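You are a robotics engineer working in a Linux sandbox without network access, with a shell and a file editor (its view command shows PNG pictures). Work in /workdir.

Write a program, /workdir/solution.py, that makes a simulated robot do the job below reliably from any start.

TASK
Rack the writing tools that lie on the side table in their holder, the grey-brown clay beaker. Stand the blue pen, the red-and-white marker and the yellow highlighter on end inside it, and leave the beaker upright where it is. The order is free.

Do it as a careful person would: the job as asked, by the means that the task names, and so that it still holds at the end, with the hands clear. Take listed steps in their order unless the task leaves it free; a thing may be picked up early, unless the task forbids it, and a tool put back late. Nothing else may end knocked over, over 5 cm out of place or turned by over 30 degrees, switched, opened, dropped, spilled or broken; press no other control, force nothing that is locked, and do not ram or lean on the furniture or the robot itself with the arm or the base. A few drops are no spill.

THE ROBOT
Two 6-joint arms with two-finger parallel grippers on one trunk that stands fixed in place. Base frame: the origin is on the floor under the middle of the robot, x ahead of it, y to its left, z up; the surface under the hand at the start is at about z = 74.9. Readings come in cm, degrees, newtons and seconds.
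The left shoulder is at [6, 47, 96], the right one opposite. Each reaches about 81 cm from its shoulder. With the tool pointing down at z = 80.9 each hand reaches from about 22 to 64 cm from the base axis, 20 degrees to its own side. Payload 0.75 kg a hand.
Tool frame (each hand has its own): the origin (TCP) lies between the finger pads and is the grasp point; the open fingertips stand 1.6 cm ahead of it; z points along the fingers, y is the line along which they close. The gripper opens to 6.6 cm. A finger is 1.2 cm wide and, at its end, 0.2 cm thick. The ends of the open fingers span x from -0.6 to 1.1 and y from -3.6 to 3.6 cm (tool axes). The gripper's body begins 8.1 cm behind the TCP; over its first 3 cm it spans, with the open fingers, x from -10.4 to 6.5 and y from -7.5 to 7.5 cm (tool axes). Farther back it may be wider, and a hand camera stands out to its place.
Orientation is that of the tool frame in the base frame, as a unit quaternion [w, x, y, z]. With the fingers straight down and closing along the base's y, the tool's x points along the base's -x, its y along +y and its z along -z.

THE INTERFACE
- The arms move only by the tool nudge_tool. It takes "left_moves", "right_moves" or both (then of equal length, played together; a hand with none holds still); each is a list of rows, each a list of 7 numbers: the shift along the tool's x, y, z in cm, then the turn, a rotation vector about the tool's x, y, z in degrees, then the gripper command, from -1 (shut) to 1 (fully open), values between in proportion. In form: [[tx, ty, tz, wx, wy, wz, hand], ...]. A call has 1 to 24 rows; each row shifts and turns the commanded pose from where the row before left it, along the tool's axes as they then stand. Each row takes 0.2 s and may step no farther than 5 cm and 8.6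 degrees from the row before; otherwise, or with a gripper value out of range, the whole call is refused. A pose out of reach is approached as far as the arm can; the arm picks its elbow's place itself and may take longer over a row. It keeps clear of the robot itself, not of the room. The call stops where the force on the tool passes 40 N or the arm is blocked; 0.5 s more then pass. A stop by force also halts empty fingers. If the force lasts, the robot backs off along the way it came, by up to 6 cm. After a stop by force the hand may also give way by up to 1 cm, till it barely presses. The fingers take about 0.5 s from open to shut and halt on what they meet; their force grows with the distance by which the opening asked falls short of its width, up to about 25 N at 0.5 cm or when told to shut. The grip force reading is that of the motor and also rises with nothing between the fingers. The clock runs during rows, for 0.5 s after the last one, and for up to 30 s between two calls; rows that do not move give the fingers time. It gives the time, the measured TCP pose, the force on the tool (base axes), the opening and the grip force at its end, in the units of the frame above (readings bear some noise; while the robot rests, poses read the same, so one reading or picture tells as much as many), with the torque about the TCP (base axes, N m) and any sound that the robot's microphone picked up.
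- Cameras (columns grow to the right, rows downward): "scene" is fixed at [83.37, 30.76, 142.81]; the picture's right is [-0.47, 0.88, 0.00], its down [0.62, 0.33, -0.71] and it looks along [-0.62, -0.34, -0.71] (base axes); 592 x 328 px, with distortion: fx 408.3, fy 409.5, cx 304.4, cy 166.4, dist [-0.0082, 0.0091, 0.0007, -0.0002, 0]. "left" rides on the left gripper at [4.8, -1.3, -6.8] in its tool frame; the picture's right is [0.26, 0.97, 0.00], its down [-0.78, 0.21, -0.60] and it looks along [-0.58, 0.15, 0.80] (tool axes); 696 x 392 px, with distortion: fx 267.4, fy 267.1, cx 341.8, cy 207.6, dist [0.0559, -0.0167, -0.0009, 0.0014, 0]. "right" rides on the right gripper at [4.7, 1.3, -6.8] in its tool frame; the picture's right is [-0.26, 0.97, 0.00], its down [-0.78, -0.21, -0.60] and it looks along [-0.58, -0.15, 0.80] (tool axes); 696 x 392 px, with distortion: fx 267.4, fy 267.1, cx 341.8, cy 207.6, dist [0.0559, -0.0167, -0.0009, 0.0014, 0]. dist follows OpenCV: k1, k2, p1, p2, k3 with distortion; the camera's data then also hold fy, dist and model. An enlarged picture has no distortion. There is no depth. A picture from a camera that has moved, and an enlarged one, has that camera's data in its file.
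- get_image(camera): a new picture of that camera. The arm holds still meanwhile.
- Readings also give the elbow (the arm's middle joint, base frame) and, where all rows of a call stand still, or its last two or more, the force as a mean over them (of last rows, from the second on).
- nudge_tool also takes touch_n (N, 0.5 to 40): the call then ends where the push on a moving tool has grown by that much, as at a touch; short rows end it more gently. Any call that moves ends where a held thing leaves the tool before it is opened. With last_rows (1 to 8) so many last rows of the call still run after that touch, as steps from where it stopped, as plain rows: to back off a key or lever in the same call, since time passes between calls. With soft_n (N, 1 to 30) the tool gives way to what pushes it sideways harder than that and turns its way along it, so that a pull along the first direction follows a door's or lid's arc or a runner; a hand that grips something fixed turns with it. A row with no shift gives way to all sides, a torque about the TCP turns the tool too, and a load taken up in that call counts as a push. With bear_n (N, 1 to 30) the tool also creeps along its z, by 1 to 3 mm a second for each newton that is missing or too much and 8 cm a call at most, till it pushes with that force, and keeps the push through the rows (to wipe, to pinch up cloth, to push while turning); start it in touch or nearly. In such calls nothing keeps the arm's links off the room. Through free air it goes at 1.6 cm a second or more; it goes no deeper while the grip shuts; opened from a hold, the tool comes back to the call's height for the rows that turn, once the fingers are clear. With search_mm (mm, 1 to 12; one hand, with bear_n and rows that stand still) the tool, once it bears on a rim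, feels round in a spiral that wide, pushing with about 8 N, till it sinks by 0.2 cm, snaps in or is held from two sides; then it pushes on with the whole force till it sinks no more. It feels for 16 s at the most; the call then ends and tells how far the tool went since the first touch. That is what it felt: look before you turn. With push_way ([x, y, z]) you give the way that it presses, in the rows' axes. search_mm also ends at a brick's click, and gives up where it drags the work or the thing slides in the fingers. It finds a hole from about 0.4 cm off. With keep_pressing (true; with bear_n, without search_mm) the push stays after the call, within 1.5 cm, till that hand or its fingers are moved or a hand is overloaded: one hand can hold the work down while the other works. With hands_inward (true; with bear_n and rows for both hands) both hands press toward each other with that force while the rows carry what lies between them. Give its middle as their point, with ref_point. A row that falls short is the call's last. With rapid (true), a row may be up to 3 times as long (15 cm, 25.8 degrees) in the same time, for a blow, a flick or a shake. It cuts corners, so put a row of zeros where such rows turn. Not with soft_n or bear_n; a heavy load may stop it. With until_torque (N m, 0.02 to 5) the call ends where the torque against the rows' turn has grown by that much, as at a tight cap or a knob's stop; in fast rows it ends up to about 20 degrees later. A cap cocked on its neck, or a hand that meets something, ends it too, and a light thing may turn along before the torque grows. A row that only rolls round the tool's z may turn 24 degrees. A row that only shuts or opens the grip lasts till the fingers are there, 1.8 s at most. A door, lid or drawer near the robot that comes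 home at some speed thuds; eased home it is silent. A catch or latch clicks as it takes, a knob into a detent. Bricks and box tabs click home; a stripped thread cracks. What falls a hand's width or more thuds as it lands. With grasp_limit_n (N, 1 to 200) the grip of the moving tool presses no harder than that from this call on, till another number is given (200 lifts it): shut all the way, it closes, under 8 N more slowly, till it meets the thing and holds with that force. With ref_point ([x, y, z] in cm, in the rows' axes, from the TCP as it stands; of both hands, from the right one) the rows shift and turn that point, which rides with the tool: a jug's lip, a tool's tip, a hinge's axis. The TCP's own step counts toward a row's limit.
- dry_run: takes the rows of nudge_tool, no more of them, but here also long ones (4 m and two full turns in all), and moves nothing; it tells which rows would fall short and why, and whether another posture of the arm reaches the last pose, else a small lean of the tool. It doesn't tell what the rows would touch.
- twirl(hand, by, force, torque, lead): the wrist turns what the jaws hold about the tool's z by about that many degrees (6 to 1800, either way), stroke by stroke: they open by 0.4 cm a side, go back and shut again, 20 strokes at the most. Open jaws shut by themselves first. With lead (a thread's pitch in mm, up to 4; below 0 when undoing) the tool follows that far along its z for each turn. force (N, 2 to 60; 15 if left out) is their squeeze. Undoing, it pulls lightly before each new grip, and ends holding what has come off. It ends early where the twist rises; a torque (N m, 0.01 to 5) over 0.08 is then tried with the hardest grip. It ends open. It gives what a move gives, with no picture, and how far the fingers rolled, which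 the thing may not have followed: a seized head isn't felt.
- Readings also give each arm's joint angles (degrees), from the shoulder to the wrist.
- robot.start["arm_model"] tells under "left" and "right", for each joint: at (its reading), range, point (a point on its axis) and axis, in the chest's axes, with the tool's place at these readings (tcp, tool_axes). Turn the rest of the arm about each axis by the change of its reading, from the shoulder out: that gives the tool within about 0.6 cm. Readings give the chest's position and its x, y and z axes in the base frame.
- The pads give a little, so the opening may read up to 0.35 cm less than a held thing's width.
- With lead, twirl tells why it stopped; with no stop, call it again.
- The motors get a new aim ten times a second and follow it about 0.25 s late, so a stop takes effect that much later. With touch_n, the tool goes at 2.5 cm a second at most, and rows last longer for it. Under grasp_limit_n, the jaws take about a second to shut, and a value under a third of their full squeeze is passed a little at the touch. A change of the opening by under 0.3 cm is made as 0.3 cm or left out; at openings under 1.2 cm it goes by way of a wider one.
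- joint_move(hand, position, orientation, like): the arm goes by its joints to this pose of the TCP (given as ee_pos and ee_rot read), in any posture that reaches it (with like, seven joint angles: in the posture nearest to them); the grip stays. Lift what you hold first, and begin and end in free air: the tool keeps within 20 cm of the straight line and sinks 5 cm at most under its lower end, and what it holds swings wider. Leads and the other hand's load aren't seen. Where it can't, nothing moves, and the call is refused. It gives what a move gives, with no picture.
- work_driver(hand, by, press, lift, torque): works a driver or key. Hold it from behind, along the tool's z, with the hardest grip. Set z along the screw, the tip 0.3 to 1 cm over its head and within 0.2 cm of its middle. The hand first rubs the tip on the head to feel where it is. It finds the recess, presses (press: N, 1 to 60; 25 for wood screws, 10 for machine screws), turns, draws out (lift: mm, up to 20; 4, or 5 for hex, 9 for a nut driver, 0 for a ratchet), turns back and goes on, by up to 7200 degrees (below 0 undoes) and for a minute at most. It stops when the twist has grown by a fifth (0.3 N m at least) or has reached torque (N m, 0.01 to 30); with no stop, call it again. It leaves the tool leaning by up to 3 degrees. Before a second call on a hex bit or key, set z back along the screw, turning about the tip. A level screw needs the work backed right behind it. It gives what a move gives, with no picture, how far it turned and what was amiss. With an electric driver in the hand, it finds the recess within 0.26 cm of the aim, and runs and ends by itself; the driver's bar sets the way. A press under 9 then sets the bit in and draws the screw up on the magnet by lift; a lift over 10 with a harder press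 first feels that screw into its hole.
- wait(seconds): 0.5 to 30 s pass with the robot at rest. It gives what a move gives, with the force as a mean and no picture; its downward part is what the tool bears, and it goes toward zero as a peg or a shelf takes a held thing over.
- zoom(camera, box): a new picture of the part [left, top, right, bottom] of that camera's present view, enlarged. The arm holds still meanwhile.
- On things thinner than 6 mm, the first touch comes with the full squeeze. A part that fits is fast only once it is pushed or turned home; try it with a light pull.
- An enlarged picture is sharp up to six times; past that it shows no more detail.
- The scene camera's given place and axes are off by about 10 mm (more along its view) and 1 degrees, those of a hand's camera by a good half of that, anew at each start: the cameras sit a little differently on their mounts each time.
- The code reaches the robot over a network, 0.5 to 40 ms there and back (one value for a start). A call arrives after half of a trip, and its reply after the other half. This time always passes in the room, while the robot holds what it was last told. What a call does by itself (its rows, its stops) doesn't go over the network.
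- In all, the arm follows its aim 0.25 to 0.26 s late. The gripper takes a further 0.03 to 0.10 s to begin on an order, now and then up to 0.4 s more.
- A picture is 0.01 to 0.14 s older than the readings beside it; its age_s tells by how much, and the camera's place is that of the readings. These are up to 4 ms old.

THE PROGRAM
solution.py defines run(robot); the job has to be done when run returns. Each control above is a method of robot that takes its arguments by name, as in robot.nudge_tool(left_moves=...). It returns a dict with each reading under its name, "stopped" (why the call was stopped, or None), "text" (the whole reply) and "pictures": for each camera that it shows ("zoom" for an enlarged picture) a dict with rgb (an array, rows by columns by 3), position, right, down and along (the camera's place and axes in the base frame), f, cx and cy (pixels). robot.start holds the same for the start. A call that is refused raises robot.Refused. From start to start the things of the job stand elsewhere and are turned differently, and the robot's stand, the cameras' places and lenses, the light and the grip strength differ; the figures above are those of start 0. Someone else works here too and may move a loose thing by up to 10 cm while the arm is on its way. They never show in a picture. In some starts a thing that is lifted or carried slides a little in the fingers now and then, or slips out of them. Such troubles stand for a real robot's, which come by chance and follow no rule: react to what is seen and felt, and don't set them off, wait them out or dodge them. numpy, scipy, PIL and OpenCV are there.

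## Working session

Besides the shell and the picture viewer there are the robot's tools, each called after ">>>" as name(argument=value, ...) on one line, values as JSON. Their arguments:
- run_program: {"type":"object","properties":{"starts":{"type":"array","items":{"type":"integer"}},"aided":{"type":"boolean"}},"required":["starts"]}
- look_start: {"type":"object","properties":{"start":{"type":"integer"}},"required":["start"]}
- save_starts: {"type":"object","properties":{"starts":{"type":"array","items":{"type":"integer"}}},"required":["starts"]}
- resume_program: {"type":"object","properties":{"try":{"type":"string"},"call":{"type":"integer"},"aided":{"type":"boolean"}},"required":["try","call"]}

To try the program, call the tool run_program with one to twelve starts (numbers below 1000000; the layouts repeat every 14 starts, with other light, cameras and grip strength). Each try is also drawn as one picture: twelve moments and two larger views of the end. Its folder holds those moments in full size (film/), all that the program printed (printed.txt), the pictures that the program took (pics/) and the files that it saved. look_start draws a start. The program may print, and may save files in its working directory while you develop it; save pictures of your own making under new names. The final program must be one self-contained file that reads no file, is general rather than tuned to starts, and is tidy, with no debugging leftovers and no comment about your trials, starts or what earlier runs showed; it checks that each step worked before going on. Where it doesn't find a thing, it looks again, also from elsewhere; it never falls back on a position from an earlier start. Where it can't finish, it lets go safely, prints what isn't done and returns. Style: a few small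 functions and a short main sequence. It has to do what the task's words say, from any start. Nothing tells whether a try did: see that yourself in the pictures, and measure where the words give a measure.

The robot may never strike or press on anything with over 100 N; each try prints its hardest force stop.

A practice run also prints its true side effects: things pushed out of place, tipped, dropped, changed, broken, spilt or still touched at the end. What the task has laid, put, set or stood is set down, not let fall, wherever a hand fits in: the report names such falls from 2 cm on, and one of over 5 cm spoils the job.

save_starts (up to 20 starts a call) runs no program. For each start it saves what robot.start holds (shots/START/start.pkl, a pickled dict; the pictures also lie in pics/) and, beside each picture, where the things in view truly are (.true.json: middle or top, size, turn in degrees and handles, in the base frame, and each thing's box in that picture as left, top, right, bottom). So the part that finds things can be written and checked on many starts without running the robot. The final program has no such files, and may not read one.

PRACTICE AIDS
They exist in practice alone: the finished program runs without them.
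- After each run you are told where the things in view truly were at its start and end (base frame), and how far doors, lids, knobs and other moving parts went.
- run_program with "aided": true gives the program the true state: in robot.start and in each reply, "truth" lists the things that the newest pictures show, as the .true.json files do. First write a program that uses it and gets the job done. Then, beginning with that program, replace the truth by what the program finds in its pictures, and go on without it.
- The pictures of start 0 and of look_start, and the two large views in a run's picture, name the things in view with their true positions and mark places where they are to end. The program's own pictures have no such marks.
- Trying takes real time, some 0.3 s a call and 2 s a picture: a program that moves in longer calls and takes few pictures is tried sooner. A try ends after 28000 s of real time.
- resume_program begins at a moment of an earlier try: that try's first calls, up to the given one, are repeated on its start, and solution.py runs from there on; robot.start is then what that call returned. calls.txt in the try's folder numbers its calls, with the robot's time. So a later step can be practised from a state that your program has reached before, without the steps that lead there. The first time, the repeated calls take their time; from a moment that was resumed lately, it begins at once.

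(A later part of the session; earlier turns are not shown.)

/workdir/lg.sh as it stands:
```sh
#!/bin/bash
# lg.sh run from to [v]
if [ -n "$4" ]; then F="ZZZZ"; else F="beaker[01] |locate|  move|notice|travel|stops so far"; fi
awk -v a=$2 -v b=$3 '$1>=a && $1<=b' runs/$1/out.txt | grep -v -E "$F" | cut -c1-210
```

```bash
cd /workdir && grep -n -m2 -B14 "out of reach" runs/011_start3/out.txt | cut -c1-190 | head -16; grep "== pick" runs/011_start3/out.txt | cut -c1-100 | tail -8; echo ==== 8; grep -m1 -B22 -A8 "passed its limit" runs/011_start8/out.txt | grep -v -E "beaker[01]|notice" | cut -c1-190;  echo ==== 11; ./lg.sh 011_start11 50 330 | grep -E "air|!!|==|rack|lay|bottom|release|touch|hover" | head -60
```

```text
255-  177    move left [40.2,-2.4,88.8] err [-0.1,0.2,0.4] F 1.50 w 0.00 q [48,38,73,33,47,73]
256-  178    move left [40.2,-2.4,88.7] err [-0.1,0.2,0.4] F 2.60 w 0.00 q [48,38,73,33,47,73]
257-  179    move left [40.3,-2.5,88.8] err [0.0,0.1,0.4] F 3.20 w 6.56 q [48,38,73,33,47,73]
258-  179   #128 fingers None [left] score 0.86 off [-0.3,0.4,-0.2]
259-  179   #129 hover pen [left] score 0.69 shift [[1.1,0.3,0.0],[2.3,-0.8,0.0]] TRUE-err [-2.0,1.1,0.0]
260-  179   #130 notice beaker [scene] score 0.62 TRUE-err [-27.2,10.2,0.1]
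261-  179   #131 notice bottle [scene] score 0.17 TRUE-err [-7.1,10.1,0.1]
262-  181    move left [38.6,-2.3,88.8] err [0.0,0.1,0.4] F 1.20 w 3.26 q [48,38,73,33,47,73]
263-  182    move left [44.0,-5.7,83.8] err [-0.1,-0.1,0.4] F 1.70 w 3.26 q [45,60,40,33,60,71]
264-  183    move left [44.7,-6.4,80.7] err [0.0,0.1,0.3] F 2.70 w 3.26 q [45,67,32,32,61,72]
265-  183   #132 hover pen [left] score 0.64 off [0.6,0.4,-4.2] TRUE-err [-2.9,1.5,0.0]
266-  184    move left [44.6,-5.3,78.9] err [-0.4,0.3,-2.5] F -7.90 w 3.26 q [44,67,36,32,60,72]
267-  185    move left [45.3,-6.0,78.5] err [0.0,0.1,0.1] F 5.70 w 3.26 q [44,70,32,32,60,71]
268-  185   #133 hover pen [left] score 0.58 off [-0.2,-0.2,-2.0] TRUE-err [-3.2,1.4,0.0]
269:  185 !! Setback: a pose is out of reach.
--
  509 == pick pen left order -1 lean 18.00 roll 16 True
  542 == pick pen left order -1 lean 18.00 roll 24 True
  582 == pick pen left order -1 lean 9.00 roll 24 True
  616 == pick pen left order -1 lean 27.00 roll 16 True
  649 == pick pen left order -1 lean 27.00 roll 16 True
  681 == pick pen left order -1 lean 9.00 roll 24 True
  716 == pick pen left order -1 lean 27.00 roll 24 True
  750 == pick pen left order -1 lean 18.00 roll 24 True
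==== 8
  215 == pick pen right order -1 lean 27.00 roll 0 True
  224    move right [31.9,-19.9,117.1] err [0.2,0.1,-0.9] F 0.40 w 0.00 q [43,-11,85,6,81,-11]
  224   travel right spread 0.00 steps 18 [8.8,8.8]
  228    move right [42.1,-20.0,89.3] err [-0.3,0.0,-0.3] F 4.90 w 0.00 q [48,22,96,-30,62,-82]
  229    move right [42.1,-19.9,89.2] err [-0.2,0.1,-0.4] F 6.10 w 0.00 q [48,22,96,-30,62,-82]
  230    move right [42.1,-19.9,89.2] err [-0.2,0.1,-0.4] F 3.60 w 6.58 q [48,22,96,-30,62,-82]
  230   #152 fingers None [right] score 0.97 off [0.0,-0.2,0.0]
  230   #153 hover pen [right] score 0.73 shift [[2.6,-1.8,0.0],[1.7,-3.2,0.0]] TRUE-err [2.4,-0.1,0.0]
  232    move right [39.9,-17.4,89.1] err [-0.3,0.0,-0.5] F 1.80 w 3.28 q [48,23,96,-30,62,-82]
  233    move right [41.7,-20.1,83.2] err [-0.6,0.3,-0.3] F 6.50 w 3.28 q [44,26,104,-36,47,-84]
  234    move right [41.8,-20.2,80.1] err [-0.4,0.2,-0.4] F 4.90 w 3.28 q [43,30,104,-38,44,-81]
  234   #156 hover pen [right] score 0.81 off [-1.3,0.8,-3.5] TRUE-err [-1.2,3.5,0.0]
  235    move right [40.3,-19.9,79.5] err [-0.6,-0.3,-2.0] F -9.70 w 3.28 q [45,30,106,-38,44,-81]
  236    move right [40.5,-19.6,78.0] err [-0.3,0.0,-0.5] F 4.80 w 3.28 q [45,32,107,-41,40,-77]
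  236   #157 hover pen [right] score 0.53 off [0.1,0.6,-1.4] TRUE-err [-1.2,4.0,0.0]
  237    move right [40.4,-19.5,76.9] err [-0.3,0.0,0.1] F 14.70 w 3.34 q [45,33,107,-42,39,-76]
  238    move right [40.5,-19.5,76.9] err [-0.2,-0.1,0.6] F 25.30 w 3.40 q [45,33,107,-43,39,-75]
  239 !! TEXT stops so far: 1, the hardest at 40 N
  239 !! TEXT stopped in row 1 (right hand): the force on the tool passed its limit at 40 N (the readings are from after the stop); the commanded pose is now the measured one
  239 !! Setback: stopped in row 1 (right hand): the force on the tool passed its limit at 40 N (the readings are from after the stop); the commanded pose is now the measured one.
  240 !! TEXT stops so far: 1, the hardest at 40 N
  240    move right [40.2,-19.8,85.6] err [-0.3,-0.3,-1.3] F -8.40 w 3.28 q [45,22,105,-34,51,-88]
  240   travel right spread 0.00 steps 20 [8.1,8.8]
  244 !! TEXT stops so far: 1, the hardest at 40 N
  244    move right [31.4,-18.0,117.1] err [0.1,0.0,-0.9] F -8.60 w 6.58 q [41,-10,84,6,80,-14]
  244   travel left spread 0.00 steps 16 [8.8,8.8]
  248 !! TEXT stops so far: 1, the hardest at 40 N
==== 11
   52   #34 air highlighter [scene,right] support [0.74,0.76] shift [[-0.1,0.7,-0.3],[-0.1,0.4,-0.3]] TRUE-err [0.6,-1.1,0.2]
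   55   #41 air highlighter [scene,right] support [0.77,0.78] shift [[0.0,0.1,0.0],[0.2,0.0,0.1]] TRUE-err [0.7,-1.2,0.3]
   58   #48 air highlighter [scene,right] support [0.80,0.86] shift [[0.0,-0.1,0.1],[-0.1,-0.3,0.1]] TRUE-err [0.7,-1.4,0.4]
   66   bottom [[0.1,0.0,0.4],[0.2,0.0,0.4]]
   66   #49 release highlighter [scene,right] rel [[-2.8,0.0,13.0],[-0.3,0.0,1.1]] TRUE-err [0.6,-1.5,0.3] REL-err [0.0,-0.5,0.3] foot 75.50
   80   #60 racked highlighter [scene,left,right] support [0.56,0.35,0.39] rel [[-0.7,0.8,0.9],[-2.7,0.4,12.9]] TRUE-err [-0.2,-0.3,0.2] REL-err [0.0,0.1,0.2] foot 75.50
   80 == pick marker left order 1 lean 18.00 roll 0 True
  103   #73 hover marker [left] score 0.77 shift [[-0.7,-1.0,0.0],[-0.4,-0.7,0.0]] TRUE-err [-0.3,-0.4,0.0]
  106   #76 hover marker [left] score 0.37 off [-0.1,0.0,-4.7] TRUE-err [0.2,0.3,0.0]
  108   #77 hover marker [left] score 0.31 off [-0.2,0.2,-2.5] TRUE-err [0.1,0.4,0.0]
  112 !! TEXT left hand out of reach, approached as far as the arm can: row 1 (row 1: the arm would meet the robot's body; short by 0.5 cm and 0.0 degrees)
  112 !! TEXT left hand out of reach, approached as far as the arm can: row 1 (row 1: the arm would meet the robot's body; short by 0.6 cm and 0.0 degrees)
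  112   touch [0.2,-0.3,0.5] sink 0.00
  117  rack marker [[2.7,0.3,14.1],[1.0,-0.6,0.7]] gate [1.0,-0.6,9.5] above [31.4,41.6,59.3,80.4,68.9,-90.4]
  129   #86 air marker [scene,right] support [0.70,0.72] shift [[-0.2,-2.0,-0.1],[-0.5,-1.3,-0.1]] TRUE-err [-0.1,-0.7,0.1]
  132   #93 air marker [scene,right] support [0.71,0.72] shift [[0.0,0.1,0.3],[0.1,0.0,0.3]] TRUE-err [-0.1,-0.7,0.4]
  134   bottom [[0.0,-0.2,14.9],[0.1,-0.2,14.9]]
  134   #94 release marker [scene,right] rel [[2.7,0.2,29.0],[1.1,-0.8,15.6]] TRUE-err [-0.1,-0.6,0.4] REL-err [0.1,-0.2,0.4] foot 90.00
  134 !! Setback: the marker met something on its way into the beaker.
  136  rack marker [[2.7,0.3,14.1],[1.0,-0.6,0.7]] gate [1.0,-0.6,9.5] above [31.2,32.9,76.1,87.8,58.5,-99.4]
  139   #103 air marker [scene,right] support [0.60,0.71] shift [[-0.1,-0.2,0.1],[0.0,-0.1,0.1]] TRUE-err [-0.2,-0.8,0.7]
  142   #110 air marker [scene,right] support [0.71,0.72] shift [[0.2,0.0,-0.1],[0.1,0.1,-0.1]] TRUE-err [0.0,-0.7,0.5]
  144   bottom [[0.3,-0.2,14.7],[0.4,-0.2,14.7]]
  144   #111 release marker [scene,right] rel [[3.1,0.1,28.8],[1.5,-0.8,15.4]] TRUE-err [-0.1,-0.8,0.5] REL-err [0.1,-0.4,0.5] foot 89.70
  144 !! Setback: the marker met something on its way into the beaker.
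  146  rack marker [[2.7,0.3,14.1],[1.0,-0.6,0.7]] gate [1.0,-0.6,9.5] above [31.1,32.6,77.2,88.9,58.5,-101.1]
  149   #120 air marker [scene,right] support [0.71,0.74] shift [[0.1,-0.2,-0.2],[0.0,0.0,-0.2]] TRUE-err [0.0,-0.9,0.4]
  152   #127 air marker [scene,right] support [0.71,0.80] shift [[0.0,-0.1,-0.2],[0.0,0.0,-0.2]] TRUE-err [-0.1,-0.9,0.1]
  155   #134 air marker [scene,right] support [0.71,0.72] shift [[-0.1,0.3,0.2],[0.0,0.0,0.2]] TRUE-err [-0.1,-0.7,0.4]
  158   bottom [[0.0,0.1,13.4],[0.1,0.1,13.4]]
  158   #135 release marker [scene,right] rel [[2.7,0.4,27.5],[1.1,-0.5,14.1]] TRUE-err [-0.1,-0.8,0.3] REL-err [0.1,-0.4,0.3] foot 88.50
  158 !! Setback: the marker met something on its way into the beaker.
  160  rack marker [[2.8,0.4,14.0],[0.8,-0.8,0.7]] gate [0.8,-0.8,9.5] above [29.3,39.9,66.2,87.1,70.8,-98.7]
  163   #144 air marker [scene,right] support [0.72,0.72] shift [[0.1,0.0,-0.1],[0.0,0.0,-0.1]] TRUE-err [0.0,-0.7,0.1]
  166   #151 air marker [scene,right] support [0.71,0.80] shift [[-0.2,0.1,-0.2],[-0.1,0.2,-0.2]] TRUE-err [-0.1,-0.5,0.0]
  168   bottom [[-0.1,-0.1,14.7],[0.1,-0.1,14.7]]
  168   #152 release marker [scene,right] rel [[2.7,0.3,28.7],[0.9,-1.0,15.4]] TRUE-err [-0.1,-0.5,0.0] REL-err [0.1,-0.1,0.0] foot 90.20
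  168 !! Setback: the marker met something on its way into the beaker.
  170  lay down [[42.0,13.7,75.8],[30.8,6.1,75.8]] 8
  198   #162 racked highlighter [scene,left,right] support [0.56,0.36,0.36] rel [[-0.7,0.7,0.9],[-2.8,0.4,12.9]] TRUE-err [0.1,-0.4,0.2] REL-err [0.0,0.1,0.2] foot 75.50
  198   #166 racked marker [scene,left,right] support [0.04,0.00,0.00] rel [[-0.1,4.0,13.1],[0.7,-1.7,0.9]] TRUE-err [10.8,-11.2,6.3] REL-err [10.7,-10.7,6.3] foot 74.30
  198 == pick marker left order 1 lean 27.00 roll 0 True
  217   #176 hover marker [left] score 0.65 shift [[0.0,0.5,0.0],[0.1,0.5,0.0]] TRUE-err [0.3,0.0,0.2]
  220   #179 hover marker [left] score 0.44 off [-0.4,0.2,-5.9] TRUE-err [0.1,-0.6,0.2]
  222   #180 hover marker [left] score 0.33 off [-0.2,0.0,-3.9] TRUE-err [0.0,-0.6,0.2]
  224   touch [0.1,0.0,3.8] sink 0.00
  228 !! Setback: the fingers missed the marker.
  235   #190 racked highlighter [scene,left,right] support [0.56,0.36,0.38] rel [[-0.6,0.7,0.9],[-2.8,0.4,12.9]] TRUE-err [0.1,-0.7,0.2] REL-err [0.0,0.0,0.2] foot 75.50
  235   #194 racked marker [scene,left,right] support [0.04,0.00,0.00] rel [[-0.1,4.1,13.1],[0.5,-1.7,0.9]] TRUE-err [10.7,-11.5,6.3] REL-err [10.6,-10.7,6.3] foot 74.30
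  235 == pick marker left order 1 lean 27.00 roll 0 True
  255   #204 hover marker [left] score 0.65 shift [[0.0,0.8,0.0],[0.1,0.7,0.0]] TRUE-err [0.2,0.0,0.2]
  258   #207 hover marker [left] score 0.44 off [-0.5,0.3,-5.8] TRUE-err [0.0,-0.8,0.2]
  260   #208 hover marker [left] score 0.33 off [-0.2,0.1,-3.8] TRUE-err [-0.1,-0.8,0.2]
  262   touch [0.2,-0.1,3.7] sink 0.00
  266 !! Setback: the fingers missed the marker.
  272   #218 racked highlighter [scene,left,right] support [0.56,0.35,0.40] rel [[-0.3,0.5,0.9],[-2.9,0.5,12.8]] TRUE-err [0.5,-0.8,0.2] REL-err [0.1,0.0,0.2] foot 75.50
  272   #222 racked marker [scene,left,right] support [0.04,0.00,0.00] rel [[-0.1,4.0,13.1],[0.6,-1.6,0.9]] TRUE-err [11.1,-11.5,6.3] REL-err [10.7,-10.7,6.3] foot 74.30
  272 == pick pen right order 1 lean 27.00 roll 0 True
  292   #232 hover pen [right] score 0.85 shift [[1.1,1.8,0.0],[0.7,3.1,0.0]] TRUE-err [0.3,1.9,0.0]
  295   #235 hover pen [right] score 0.78 off [-1.0,-0.2,-4.8] TRUE-err [-1.7,-0.4,0.0]
```

```bash
cd /workdir && for s in 9 10 12; do echo == $s; grep -E "notice|!!" runs/011_start$s/out.txt | grep -B4 -E "!! (Set|TRUE)" | cut -c1-120 | head -32; done; grep -m1 -B12 "missed" runs/011_start11/out.txt | cut -c1-150;  grep -m1 -B12 "missed" runs/011_start13/out.txt | cut -c1-150
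```

```text
== 9
   49   #28 notice beaker [scene] score 0.97 TRUE-err [0.5,0.1,0.1]
   49   #29 notice bottle [scene] score 0.47 TRUE-err [1.0,0.1,0.1]
   52   #35 notice beaker [scene] score 0.95 TRUE-err [0.4,0.2,0.1]
   52   #36 notice bottle [scene] score 0.66 TRUE-err [0.9,-2.6,0.1]
   52 !! Setback: the beaker or the bottle is not where it was.
--
   70   #64 notice beaker [scene] score 0.96 TRUE-err [0.6,0.1,0.1]
   70   #65 notice bottle [scene] score 0.68 TRUE-err [1.0,-2.6,0.1]
   73   #71 notice beaker [scene] score 0.95 TRUE-err [0.8,0.1,0.1]
   73   #72 notice bottle [scene] score 0.76 TRUE-err [1.0,-2.5,0.1]
   82 !! TRUE moved clay beaker [62.80,-3.10,79.80] 4
   83 !! TRUE moved clay beaker [62.80,-3.40,79.60] 0
--
  141   #116 notice beaker [scene] score 0.85 TRUE-err [0.8,0.3,0.1]
  141   #117 notice bottle [scene] score 0.38 TRUE-err [0.9,0.1,0.1]
  145   #123 notice beaker [scene] score 0.87 TRUE-err [0.6,0.0,0.1]
  145   #124 notice bottle [scene] score 0.68 TRUE-err [1.0,-2.9,0.1]
  145 !! Setback: the beaker or the bottle is not where it was.
== 10
  212   #131 notice beaker [scene] score 0.80 TRUE-err [-0.2,-0.9,0.1]
  212   #132 notice bottle [scene] score 0.64 TRUE-err [-0.9,-2.9,0.1]
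  224   #133 notice beaker [scene] score 0.56 TRUE-err [7.1,-0.1,0.1]
  224   #134 notice bottle [scene] score 0.64 TRUE-err [-0.8,-2.8,0.1]
  233 !! Setback: the beaker or the bottle is not where it was.
  239   #143 notice beaker [scene] score 0.60 TRUE-err [-4.8,16.8,0.1]
  239   #144 notice bottle [scene] score 0.69 TRUE-err [-0.8,-2.8,0.1]
  239 !! TRUE moved clay beaker [48.20,15.90,79.60] 0
  259   #145 notice beaker [scene] score 0.85 TRUE-err [-0.3,-1.1,0.1]
  259   #146 notice bottle [scene] score 0.27 TRUE-err [-3.9,-14.2,0.1]
  265 !! Setback: the beaker or the bottle is not where it was.
  269   #153 notice beaker [scene] score 0.85 TRUE-err [-0.2,-1.0,0.1]
  269   #154 notice bottle [scene] score 0.29 TRUE-err [-4.2,-14.6,0.1]
  290   #155 notice beaker [scene] score 0.65 TRUE-err [-5.3,19.2,0.1]
  290   #156 notice bottle [scene] score 0.70 TRUE-err [-0.7,-2.8,0.1]
  296 !! Setback: the beaker or the bottle is not where it was.
--
  304   #165 notice beaker [scene] score 0.67 TRUE-err [-0.8,-1.5,0.1]
  304   #166 notice bottle [scene] score 0.69 TRUE-err [-0.8,-2.9,0.1]
  317   #176 notice beaker [scene] score 0.57 TRUE-err [1.5,-2.5,0.1]
  317   #177 notice bottle [scene] score 0.62 TRUE-err [-0.7,-2.7,0.1]
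  321 !! Setback: the beaker or the bottle is not where it was.
== 12
   59   #28 notice beaker [scene] score 0.97 TRUE-err [2.5,-2.3,0.1]
   59   #29 notice bottle [scene] score 0.79 TRUE-err [3.4,-2.9,0.1]
   62   #35 notice beaker [scene] score 0.91 TRUE-err [2.6,-2.3,0.1]
   62   #36 notice bottle [scene] score 0.78 TRUE-err [5.4,-4.4,0.1]
   62 !! Setback: the beaker or the bottle is not where it was.
--
   71   #43 notice beaker [scene] score 0.92 TRUE-err [2.5,-2.3,0.1]
   71   #44 notice bottle [scene] score 0.77 TRUE-err [5.3,-4.4,0.1]
   74   #50 notice beaker [scene] score 0.91 TRUE-err [2.7,-2.3,0.1]
   74   #51 notice bottle [scene] score 0.78 TRUE-err [3.4,-2.9,0.1]
   74 !! Setback: the beaker or the bottle is not where it was.
   78   #56 notice beaker [scene] score 0.92 TRUE-err [2.6,-2.4,0.1]
   78   #57 notice bottle [scene] score 0.81 TRUE-err [3.5,-3.0,0.1]
   82   #58 notice beaker [scene] score 0.96 TRUE-err [2.4,-2.2,0.1]
   82   #59 notice bottle [scene] score 0.78 TRUE-err [5.4,-4.3,0.1]
   82 !! Setback: the beaker or the bottle is not where it was.
--
  242   #183 notice beaker [scene] score 0.85 TRUE-err [2.6,-2.7,0.1]
  242   #184 notice bottle [scene] score 0.79 TRUE-err [3.3,-2.9,0.1]
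  252   #185 notice beaker [scene] score 0.85 TRUE-err [2.6,-2.7,0.1]
  252   #186 notice bottle [scene] score 0.64 TRUE-err [5.2,-4.4,0.1]
  252 !! Setback: the beaker or the bottle is not where it was.
  220    move left [39.9,13.9,82.5] err [0.2,-0.4,2.0] F 5.40 w 3.98 q [34,39,81,26,72,57]
  220   #179 hover marker [left] score 0.44 off [-0.4,0.2,-5.9] TRUE-err [0.1,-0.6,0.2]
  221    move left [39.5,14.2,82.2] err [0.1,-0.2,0.7] F -2.40 w 3.98 q [34,39,82,26,72,57]
  222    move left [39.7,14.1,80.5] err [0.3,-0.3,2.0] F 4.90 w 3.98 q [34,41,82,26,69,56]
  222   #180 hover marker [left] score 0.33 off [-0.2,0.0,-3.9] TRUE-err [0.0,-0.6,0.2]
  223    move left [39.5,14.1,80.6] err [0.1,-0.1,1.2] F 0.60 w 3.98 q [34,41,82,26,70,56]
  224    move left [39.6,14.1,80.4] err [0.0,-0.1,1.7] F 3.80 w 3.98 q [34,41,82,26,70,56]
  224   touch [0.1,0.0,3.8] sink 0.00
  224    move left [39.5,14.1,80.7] err [-0.1,-0.1,0.6] F -3.30 w 3.98 q [34,41,82,26,71,56]
  226    move left [39.5,14.1,80.7] err [-0.1,-0.1,0.6] F -3.50 w 2.18 q [34,41,82,26,71,56]
  227    move left [39.5,14.1,80.7] err [-0.1,-0.1,0.6] F -3.90 w 0.00 q [34,41,82,26,71,56]
  228    move left [39.5,14.2,80.7] err [-0.1,0.0,0.6] F 0.20 w 4.01 q [34,41,82,26,71,56]
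  228 !! Setback: the fingers missed the marker.
  117   #76 hover marker [right] score 0.27 off [-0.3,-0.1,-4.7] TRUE-err [-0.5,0.5,0.0]
  118    move right [30.1,-6.7,81.1] err [0.2,0.1,-0.4] F -4.60 w 3.99 q [52,27,108,41,31,119]
  119    move right [30.2,-6.4,79.3] err [0.3,0.3,0.8] F 6.20 w 3.99 q [52,30,108,45,29,113]
  119   #77 hover marker [right] score 0.22 off [0.0,0.0,-2.7] TRUE-err [-0.5,0.6,0.0]
  120    move right [30.2,-6.4,78.8] err [0.2,0.3,0.7] F 5.00 w 3.99 q [52,30,108,46,28,112]
  120    move right [30.2,-6.4,78.4] err [0.1,0.2,0.9] F 10.20 w 3.99 q [52,31,108,47,28,111]
  121    move right [30.6,-6.4,78.4] err [0.5,0.2,1.4] F 15.80 w 3.99 q [52,31,108,48,27,110]
  121   touch [0.4,0.1,1.8] sink 0.15
  122    move right [30.5,-6.4,78.4] err [0.3,0.2,0.3] F 0.90 w 3.99 q [52,31,108,47,28,111]
  123    move right [30.4,-6.5,78.3] err [0.2,0.1,0.5] F 3.10 w 2.18 q [52,31,108,46,28,112]
  124    move right [30.4,-6.6,78.3] err [0.3,0.0,0.5] F 3.20 w 0.00 q [52,31,108,46,28,112]
  126    move right [30.4,-6.5,78.4] err [0.3,0.0,0.5] F 0.40 w 3.99 q [52,31,108,46,28,112]
  126 !! Setback: the fingers missed the marker.
```

```bash
cd /workdir && cat build.sh && cat src/a_head.py && cat src/b_vision.py
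```

```text
#!/bin/bash
cd /workdir
if [ "$1" = final ]; then cat src/[a-e]_*.py | grep -v '# dev$' > solution.py; else cat src/[a-e]_*.py src/z_dev.py > solution.py; fi
python3 -m py_compile solution.py && wc -l solution.py
"""Stands the highlighter, the marker and the pen in the clay beaker.

One hand takes a pen near an end, turns it upright and lowers it into a free part of the beaker,
while the scene camera and the other hand's camera measure its tip against the rim.
Lengths are in cm and angles in degrees. A thing's pose is the pair of end points of its axis.
"""
import itertools
from contextlib import contextmanager
from dataclasses import dataclass
from functools import partial

import cv2
import numpy as np
from scipy.spatial.transform import Rotation

X, Y, Z = np.eye(3)
FLAT = X + Y
TABLE_Z = 74.9
WORK_AREA = np.array([[19.0, -42.0], [82.0, 42.0]])
RNG = np.random.default_rng(0)


@dataclass(frozen=True)
class Thing:
    """A round thing. Its bands are (colour, from, to, radius, weight) along its axis."""
    name: str
    length: float
    radius: float
    bands: tuple = ()
    hold: float = 0  # how far from an end it is gripped


HIGHLIGHTER = Thing("highlighter", 12.2, 0.82, (("yellow", 0.8, 7.7, 0.8, 1), ("yellow", 8.05, 12.2, 0.8, 1)), 2.0)
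MARKER = Thing("marker", 13.5, 0.9, (("red", 0, 0.75, 0.85, 2.5), ("pale", 0.75, 8.6, 0.85, 0.25),
                                     ("red", 8.8, 13.5, 0.9, 1)), 2.6)
PEN = Thing("pen", 14.2, 0.52, (("blue", 0.9, 9.45, 0.52, 1), ("dark", 9.45, 12.9, 0.52, 0.7)), 3.3)
BEAKER = Thing("beaker", 9.5, 3.65)
BOTTLE = Thing("bottle", 27.0, 3.4, (("green", 0.5, 9.5, 3.4, 1), ("green", 19, 25, 1.4, 0.6)))
PENS = (HIGHLIGHTER, MARKER, PEN)
RIM_Z, MOUTH_RADIUS = TABLE_Z + BEAKER.length, 3.26
FLOOR_Z, FLOOR_RADIUS = TABLE_Z + 0.7, 2.7


class Retry(Exception):
    """A step did not work."""


@contextmanager
def carrying_on():
    try:
        yield
    except Retry as trouble:
        print(f"Setback: {trouble}.")


# ---------------------------------------------------------------- geometry

def norm(v):
    return np.linalg.norm(v, axis=-1)


def unit(v):
    return v / (norm(v)[..., None] + 1e-12)


def angle(a, b):
    return np.degrees(np.arccos(np.clip((unit(a) * unit(b)).sum(-1), -1, 1)))


def turn(axis, degrees):
    return cv2.Rodrigues(axis * np.radians(degrees))[0]


def twist(start, end):
    """The rotation vector, in the axes start, that turns them into the axes end."""
    return Rotation.from_matrix(start.T @ end).as_rotvec(degrees=True)


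def swing(a, b):
    """The least rotation that takes the direction a to b."""
    return turn(unit(np.cross(a, b)), angle(a, b))


def heading(degrees):
    a = np.radians(degrees)
    return np.stack([np.cos(a), np.sin(a), 0 * a], -1)


def frame(x, toward_y):
    """Axes (as columns) with the first along x and the second as near to toward_y as can be."""
    z = unit(np.cross(x, toward_y))
    return np.column_stack([unit(x), np.cross(z, unit(x)), z])


def axis_of(pose):
    return unit(pose[..., 1, :] - pose[..., 0, :])


def pose_from(middle, axis, length):
    return np.stack([middle - axis * length / 2, middle + axis * length / 2], -2)


def at_height(point, direction, z):
    """Where the line through the point meets the level z."""
    return point + direction * ((z - point[..., 2]) / direction[..., 2])[..., None]


def to_segment(points, pose):
    start, span = pose[0], pose[1] - pose[0]
    share = np.clip((points - start) @ span / (span @ span), 0, 1)
    return norm(points - start - share[..., None] * span)


def to_column(points, foot, radius, height):
    aside, above = norm((points - foot) * FLAT) - radius, points[..., 2] - foot[2] - height
    return np.hypot(np.maximum(aside, 0), np.maximum(above, 0)) + np.minimum(np.maximum(aside, above), 0)


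# ---------------------------------------------------------------- vision

def ramp(value, low, high):
    return np.clip((value - low) / (high - low), 0, 1)


def colour_maps(rgb, blur):
    """How much each pixel is of each colour, judged against the pale table top."""
    smooth = cv2.GaussianBlur(rgb.astype(np.float32), (0, 0), blur)
    grey = smooth.mean(2)
    low, high = np.percentile(grey, [75, 95])
    table = np.median(smooth[(grey >= low) & (grey <= high)], axis=0)
    r, g, b = np.log(smooth / table + 0.04).transpose(2, 0, 1)
    light = (r + g + b) / 3
    return {"red": ramp(r - g + np.minimum(b - g, 0), 0.15, 0.6),
            "yellow": ramp(g - b - 1.5 * np.abs(r - g), 0.12, 0.5),
            "blue": ramp(np.minimum(b - r, 1.6 * (b - g)), 0.18, 0.55),
            "green": ramp(np.minimum(2 * g - r - b, 2 * (g - r)), 0.06, 0.17),
            "dark": ramp(-light, 0.5, 1.1),
            "pale": ramp(light, -1.5, -0.7) * ramp(np.abs(r - b), 0.6, 0.35),
            "light": light,
            "clay": 3 * np.clip(r - g, -0.15, 0.1) - light}


class View:
    """An undistorted picture with the place and the axes (as rows) of its camera."""

    def __init__(self, robot, camera, box=None):
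        self.robot, self.camera = robot, camera
        whole = [0, 0, *robot.start["pictures"][camera]["rgb"].shape[1::-1]]
        picture = robot.zoom(camera=camera, box=box or whole)["pictures"]["zoom"]
        self.origin = np.array(picture["position"], float)
        self.axes = np.array([picture[k] for k in ("right", "down", "along")], float)
        self.focal, self.centre = picture["f"], np.array([picture["cx"], picture["cy"]])
        self.size = np.array(picture["rgb"].shape[1::-1])
        self.maps = colour_maps(picture["rgb"], 0.5 + self.focal / 1500)
        self.picture = picture  # dev

    def project(self, points):
        local = (points - self.origin) @ self.axes.T
        return local[..., :2] / np.maximum(local[..., 2:], 0.1) * self.focal + self.centre

    def rays(self, pixels):
        return np.column_stack([(pixels - self.centre) / self.focal, np.ones(len(pixels))]) @ self.axes

    def sample(self, colour, points):
        """The colour map at the points; nan outside the picture."""
        pixels = self.project(points).astype(np.float32).reshape(len(points), -1, 2)
        values = cv2.remap(self.maps[colour], pixels, None, cv2.INTER_LINEAR, borderValue=np.nan)
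        return values.reshape(points.shape[:-1])

    def closer(self, point, radius):
        """A new, enlarged picture of what lies around the point, with this view's camera pose."""
        middle = np.clip(self.project(point), 0, self.size)
        half = max(20, self.focal * radius / norm(point - self.origin))
        box = np.clip([middle - half, middle + half], 0, self.size - 1)
        view = View(self.robot, self.camera, box.astype(int).ravel().tolist())
        view.origin, view.axes = self.origin, self.axes
        return view


def probe_points(view, poses, probes):
    """Places probes, given as (along the axis, aside, toward the camera), on each of the poses."""
    along = axis_of(poses)
    aside = unit(np.cross(along, view.origin - poses[:, 0]))
    points = poses[:, :1] + probes.reshape(-1, 3) @ np.stack([along, aside, np.cross(aside, along)], 1)
    return points.reshape(len(poses), *probes.shape)


def band_score(thing, view, poses, beaker=None, floor=-1):
    """How well the thing's bands stand out from what is around them: about 1 at best.

    Parts inside the beaker count only where they show in its mouth; with floor 0, hidden parts cost nothing.
    """
    across = np.array([-1.3, -0.72, 0, 0.72, 1.3])
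    facing = (axis_of(poses) * unit(view.origin - poses.mean(1))).sum(1, keepdims=True)
    score = 0
    for colour, start, end, radius, weight in thing.bands:
        count = int((end - start) / 0.55) + 2
        along = np.r_[start - 0.2, np.linspace(start + 0.15, end - 0.15, count), end + 0.2]
        probes = np.broadcast_arrays(along[:, None], across * radius, np.sqrt(ramp(across ** 2, 1, 0)) * radius)
        points = probe_points(view, poses, np.stack(probes, -1))
        values = view.sample(colour, points)
        contrast = values[..., 1:4].mean(-1) - values[..., ::4].mean(-1)
        contrast[(along - thing.length / 2) * np.sign(facing) > thing.length / 2] = np.nan
        if beaker is not None:
            spots = points[:, :, 2]
            off_mouth = norm((at_height(spots, view.origin - spots, RIM_Z) - beaker[0]) * FLAT) > MOUTH_RADIUS
            contrast[(spots[..., 2] < RIM_Z) & off_mouth] = np.nan
        score += weight * np.nansum(np.maximum(contrast[:, 1:-1] - 0.2, floor), 1) * (end - start) / count
        score -= weight * np.nansum(np.maximum(contrast[:, [0, -1]], 0), 1) * min(0.5, (end - start) / 4)
    best = 0.8 * sum(weight * (end - start) for _, start, end, _, weight in thing.bands)
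    return score / best * ramp(np.abs(facing[:, 0]), 1, 0.85)


def beaker_score(view, poses, step):
    """How well the beaker's outline and its dark mouth show, compared a step to each side of their edges."""
    def ring(radius, degrees, height=BEAKER.length):
        return radius * heading(degrees)[:, ::-1] + height * X

    def outline(grow):
        heights = np.linspace(1.2, 9, 10)
        side = np.column_stack([heights, np.interp(heights, [0, 9.5], [3.1, BEAKER.radius]) + grow, 0 * heights])
        return np.vstack([side, side * [1, -1, 1], ring(3.0 + grow, np.arange(-50, 51, 20), 0.1),
                          ring(BEAKER.radius + grow, np.arange(90, 271, 15)),
                          ring(MOUTH_RADIUS + min(grow, 0.25), np.arange(0, 360, 10))])

    def sample(colour, probes):
        return view.sample(colour, probe_points(view, poses, probes))

    edges = np.tanh((sample("clay", outline(-step)) - sample("clay", outline(step))) / 0.25)
    mouth = sample("light", np.vstack([ring(r, np.arange(0, 360, 30)) for r in (1.2, 2.4)]))
    wall = sample("light", ring(3.5, np.arange(-50, 51, 25), 7))
    depth = np.median(wall, 1) - np.percentile(mouth, 20, 1)
    return np.nan_to_num(edges).mean(1) * ramp(np.nan_to_num(depth), 0, 0.45)


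def search(score, poses, spread, settle, rounds=14):
    """Best pose and its score, by ever finer random changes of the best of the given poses."""
    for spread in spread * 0.75 ** np.arange(rounds):
        poses = settle(poses)
        scores = score(poses)
        best = poses[np.argsort(-scores)[:16]]
        changes = RNG.normal(size=(16, len(best), 2, 3)) * RNG.random((16, len(best), 2, 1))
        changes += RNG.normal(size=(16, len(best), 1, 3)) * RNG.random((16, len(best), 1, 1))
        poses = np.vstack([best, *(best + spread * changes), *(best + 0.6 * (best[:4, None] - RNG.permutation(best)))])
    return best[0], scores.max()


def resting(thing, poses):
    """The nearest poses in which the thing lies or stands on the table."""
    lying = thing in PENS
    middle = poses.mean(1) * FLAT + Z * (TABLE_Z + (thing.radius if lying else thing.length / 2))
    return pose_from(middle, unit(axis_of(poses) * FLAT) if lying else Z, thing.length)


def find_on_table(thing, view, near=None, within=0):
    """Pose and score of the thing as it lies or stands on the table, anywhere or near a point."""
    def score(poses):
        return beaker_score(view, poses, 0.4) if thing is BEAKER else band_score(thing, view, poses)

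    colour = thing.bands[0][0] if thing.bands else "dark"
    height = {BEAKER: BEAKER.length, BOTTLE: 4}.get(thing, thing.radius)
    spots = at_height(view.origin, view.rays(np.argwhere(view.maps[colour] > 0.5)[:, ::-1]), TABLE_Z + height)
    low, high = WORK_AREA if near is None else (near[:2] - within, near[:2] + within)
    spots = spots[np.all((spots[:, :2] > low) & (spots[:, :2] < high), 1)]
    if len(spots) < 5:
        return None, 0
    spots, axes, settle = np.unique(np.round(spots / 0.5), axis=0) * 0.5, Z, partial(resting, thing)
    if thing in PENS:
        axes = heading(RNG.uniform(0, 360, 5000))
        spots = RNG.choice(spots, 5000) + axes * RNG.uniform(-0.5, 0.5, (5000, 1)) * thing.length
    pose, value = search(score, pose_from(spots, axes, thing.length), 1.0, settle)
    if thing in PENS:
        turned = pose[::-1] + axis_of(pose) * np.linspace(-10, 10, 60)[:, None, None]
        pose, value = max((pose, value), search(score, turned, 0.5, settle), key=lambda found: found[1])
    return pose, value


def track_on_table(pen, view, last):
    """Pose and score of a lying pen near its last pose, from a view that may show only one end."""
    def score(poses):
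        strain = (norm(poses.mean(1) - last.mean(0)) / 3) ** 2 + (angle(axis_of(poses), axis_of(last)) / 6) ** 2
        return band_score(pen, view, poses) - 0.03 * strain

    return search(score, last + RNG.uniform(-3, 3, (3000, 1, 3)), 0.8, partial(resting, pen))


def find_closely(thing, view, near=None, within=0):
    """Finds the thing on the table in a whole picture, then once more in an enlarged one."""
    pose, _ = find_on_table(thing, view, near, within)
    if pose is None:
        return None, 0
    middle = pose.mean(0)
    return find_on_table(thing, view.closer(middle, thing.length / 2 + 3), middle, 9)


def view_beaker(robot, camera):
    """Whole and close view, levelled by the beaker's axis, and where they have its foot; None if it isn't seen."""
    whole = View(robot, camera)
    pose, score = find_on_table(BEAKER, whole)
    note("beaker0", [whole], BEAKER, pose, score=score)  # dev
    if score < 0.35:
        return None
    close = whole.closer(pose[1] - Z, 11)
    for step in (0.35, 0.12):
        starts = pose + unit(pose[1] - close.origin) * np.linspace(-6, 6, 50)[:, None, None]
        pose, score = search(lambda poses: beaker_score(close, poses, step) - (angle(axis_of(poses), Z) / 50) ** 2,
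                             starts, 3 * step, lambda poses: pose_from(poses.mean(1), axis_of(poses), BEAKER.length))
    note("beaker1", [close], BEAKER, pose, score=score)  # dev
    if score < 0.45:
        return None
    level = swing(axis_of(pose), Z)
    foot = close.origin + level @ (pose[0] - close.origin)
    whole.axes = close.axes = close.axes @ level.T
    return whole, close, foot


def find_in_air(pen, views, expected, doubt):
    """Pose of a held pen from several views, given that it lies within about doubt of the expected one."""
    def score(poses):
        strain = (norm(poses.mean(1) - expected.mean(0)) / doubt) ** 2
        strain += (angle(axis_of(poses), axis_of(expected)) / (5 * doubt)) ** 2
        return sum(band_score(pen, view, poses) for view in views) - 0.05 * np.log1p(strain)

    starts = expected + doubt * (RNG.normal(size=(6000, 1, 3)) + RNG.normal(size=(6000, 2, 3)) / 3)
    pose, _ = max((search(score, part, 1.5, lambda poses: pose_from(poses.mean(1), axis_of(poses), pen.length), 16)
                   for part in np.split(starts, 3)), key=lambda found: found[1])
    support = sorted(band_score(pen, view, pose[None], floor=0)[0] for view in views)
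    note("air", views, pen, pose, support=support, shift=pose - expected)  # dev
    if support[-2] < 0.1 or support[-1] < 0.3:
        raise Retry(f"the {pen.name} is not seen in the hand")
    return pose


def find_in_beaker(pen, views, beaker, last):
    """The pen's likeliest pose standing in the beaker, and the sum of the views' support for it."""
    def inside(points, radius):
        off = (points - beaker[0]) * FLAT
        return beaker[0] * FLAT + unit(off) * np.minimum(norm(off), radius - pen.radius)[:, None]

    def settle(poses):
        foot = inside(poses[:, 0], FLOOR_RADIUS) + Z * (FLOOR_Z + 0.2)
        axis = unit(inside(at_height(foot, poses[:, 1] - foot, RIM_Z), MOUTH_RADIUS) + Z * RIM_Z - foot)
        return np.stack([foot, foot + axis * pen.length], 1)

    def stand(order):
        def score(poses):
            strain = 0 if last is None else np.minimum(norm(poses[:, 0] - last[::order][0]), 4)
            return sum(band_score(pen, view, poses[:, ::order], beaker) for view in views) - 0.03 * strain

        pose, value = search(score, beaker + RNG.uniform(-3, 3, (2500, 2, 3)) * FLAT, 1.0, settle)
        return pose[::order], value

    pose, _ = max(stand(1), stand(-1), key=lambda found: found[1])
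    support = [band_score(pen, view, pose[None], beaker, floor=0)[0] for view in views]
    note("racked", views, pen, pose, support=support, rel=pose - beaker[0])  # dev
    return pose, sum(support)


def camera_offset(shut, opened, tcp, axes):
    """How far a hand camera sits from where it is read, from where it shows the shut fingertips."""
    tip = np.array([0.65, 0, 1.6])
    edges = tcp + np.vstack(np.linspace([tip, tip], tip + [[0.3, -0.68, -1.5], [0.3, 0.68, -1.5]], 16)) @ axes.T
    _, aside, inward = frame(tcp + axes @ tip - shut.origin, axes[:, 1]).T
    steps = np.arange(-1.8, 1.8, 0.05)
    shifts = np.array([a * aside + b * inward for a in steps for b in steps])
    shut.maps["finger"] = ramp(opened.maps["light"] - shut.maps["light"], 0.1, 0.4)
    score = sum(np.sign(depth) * shut.sample("finger", shifts[:, None] + edges + depth * inward).mean(1) / 2
                for depth in (-0.15, -0.04, 0.04, 0.15))
    note("fingers", [shut], None, edges + shifts[np.nanargmax(score)], score=np.nanmax(score), off=shifts[np.nanargmax(score)] @ axes)  # dev
    return -shifts[np.nanargmax(score)] if np.nanmax(score) > 0.4 else np.zeros(3)
```

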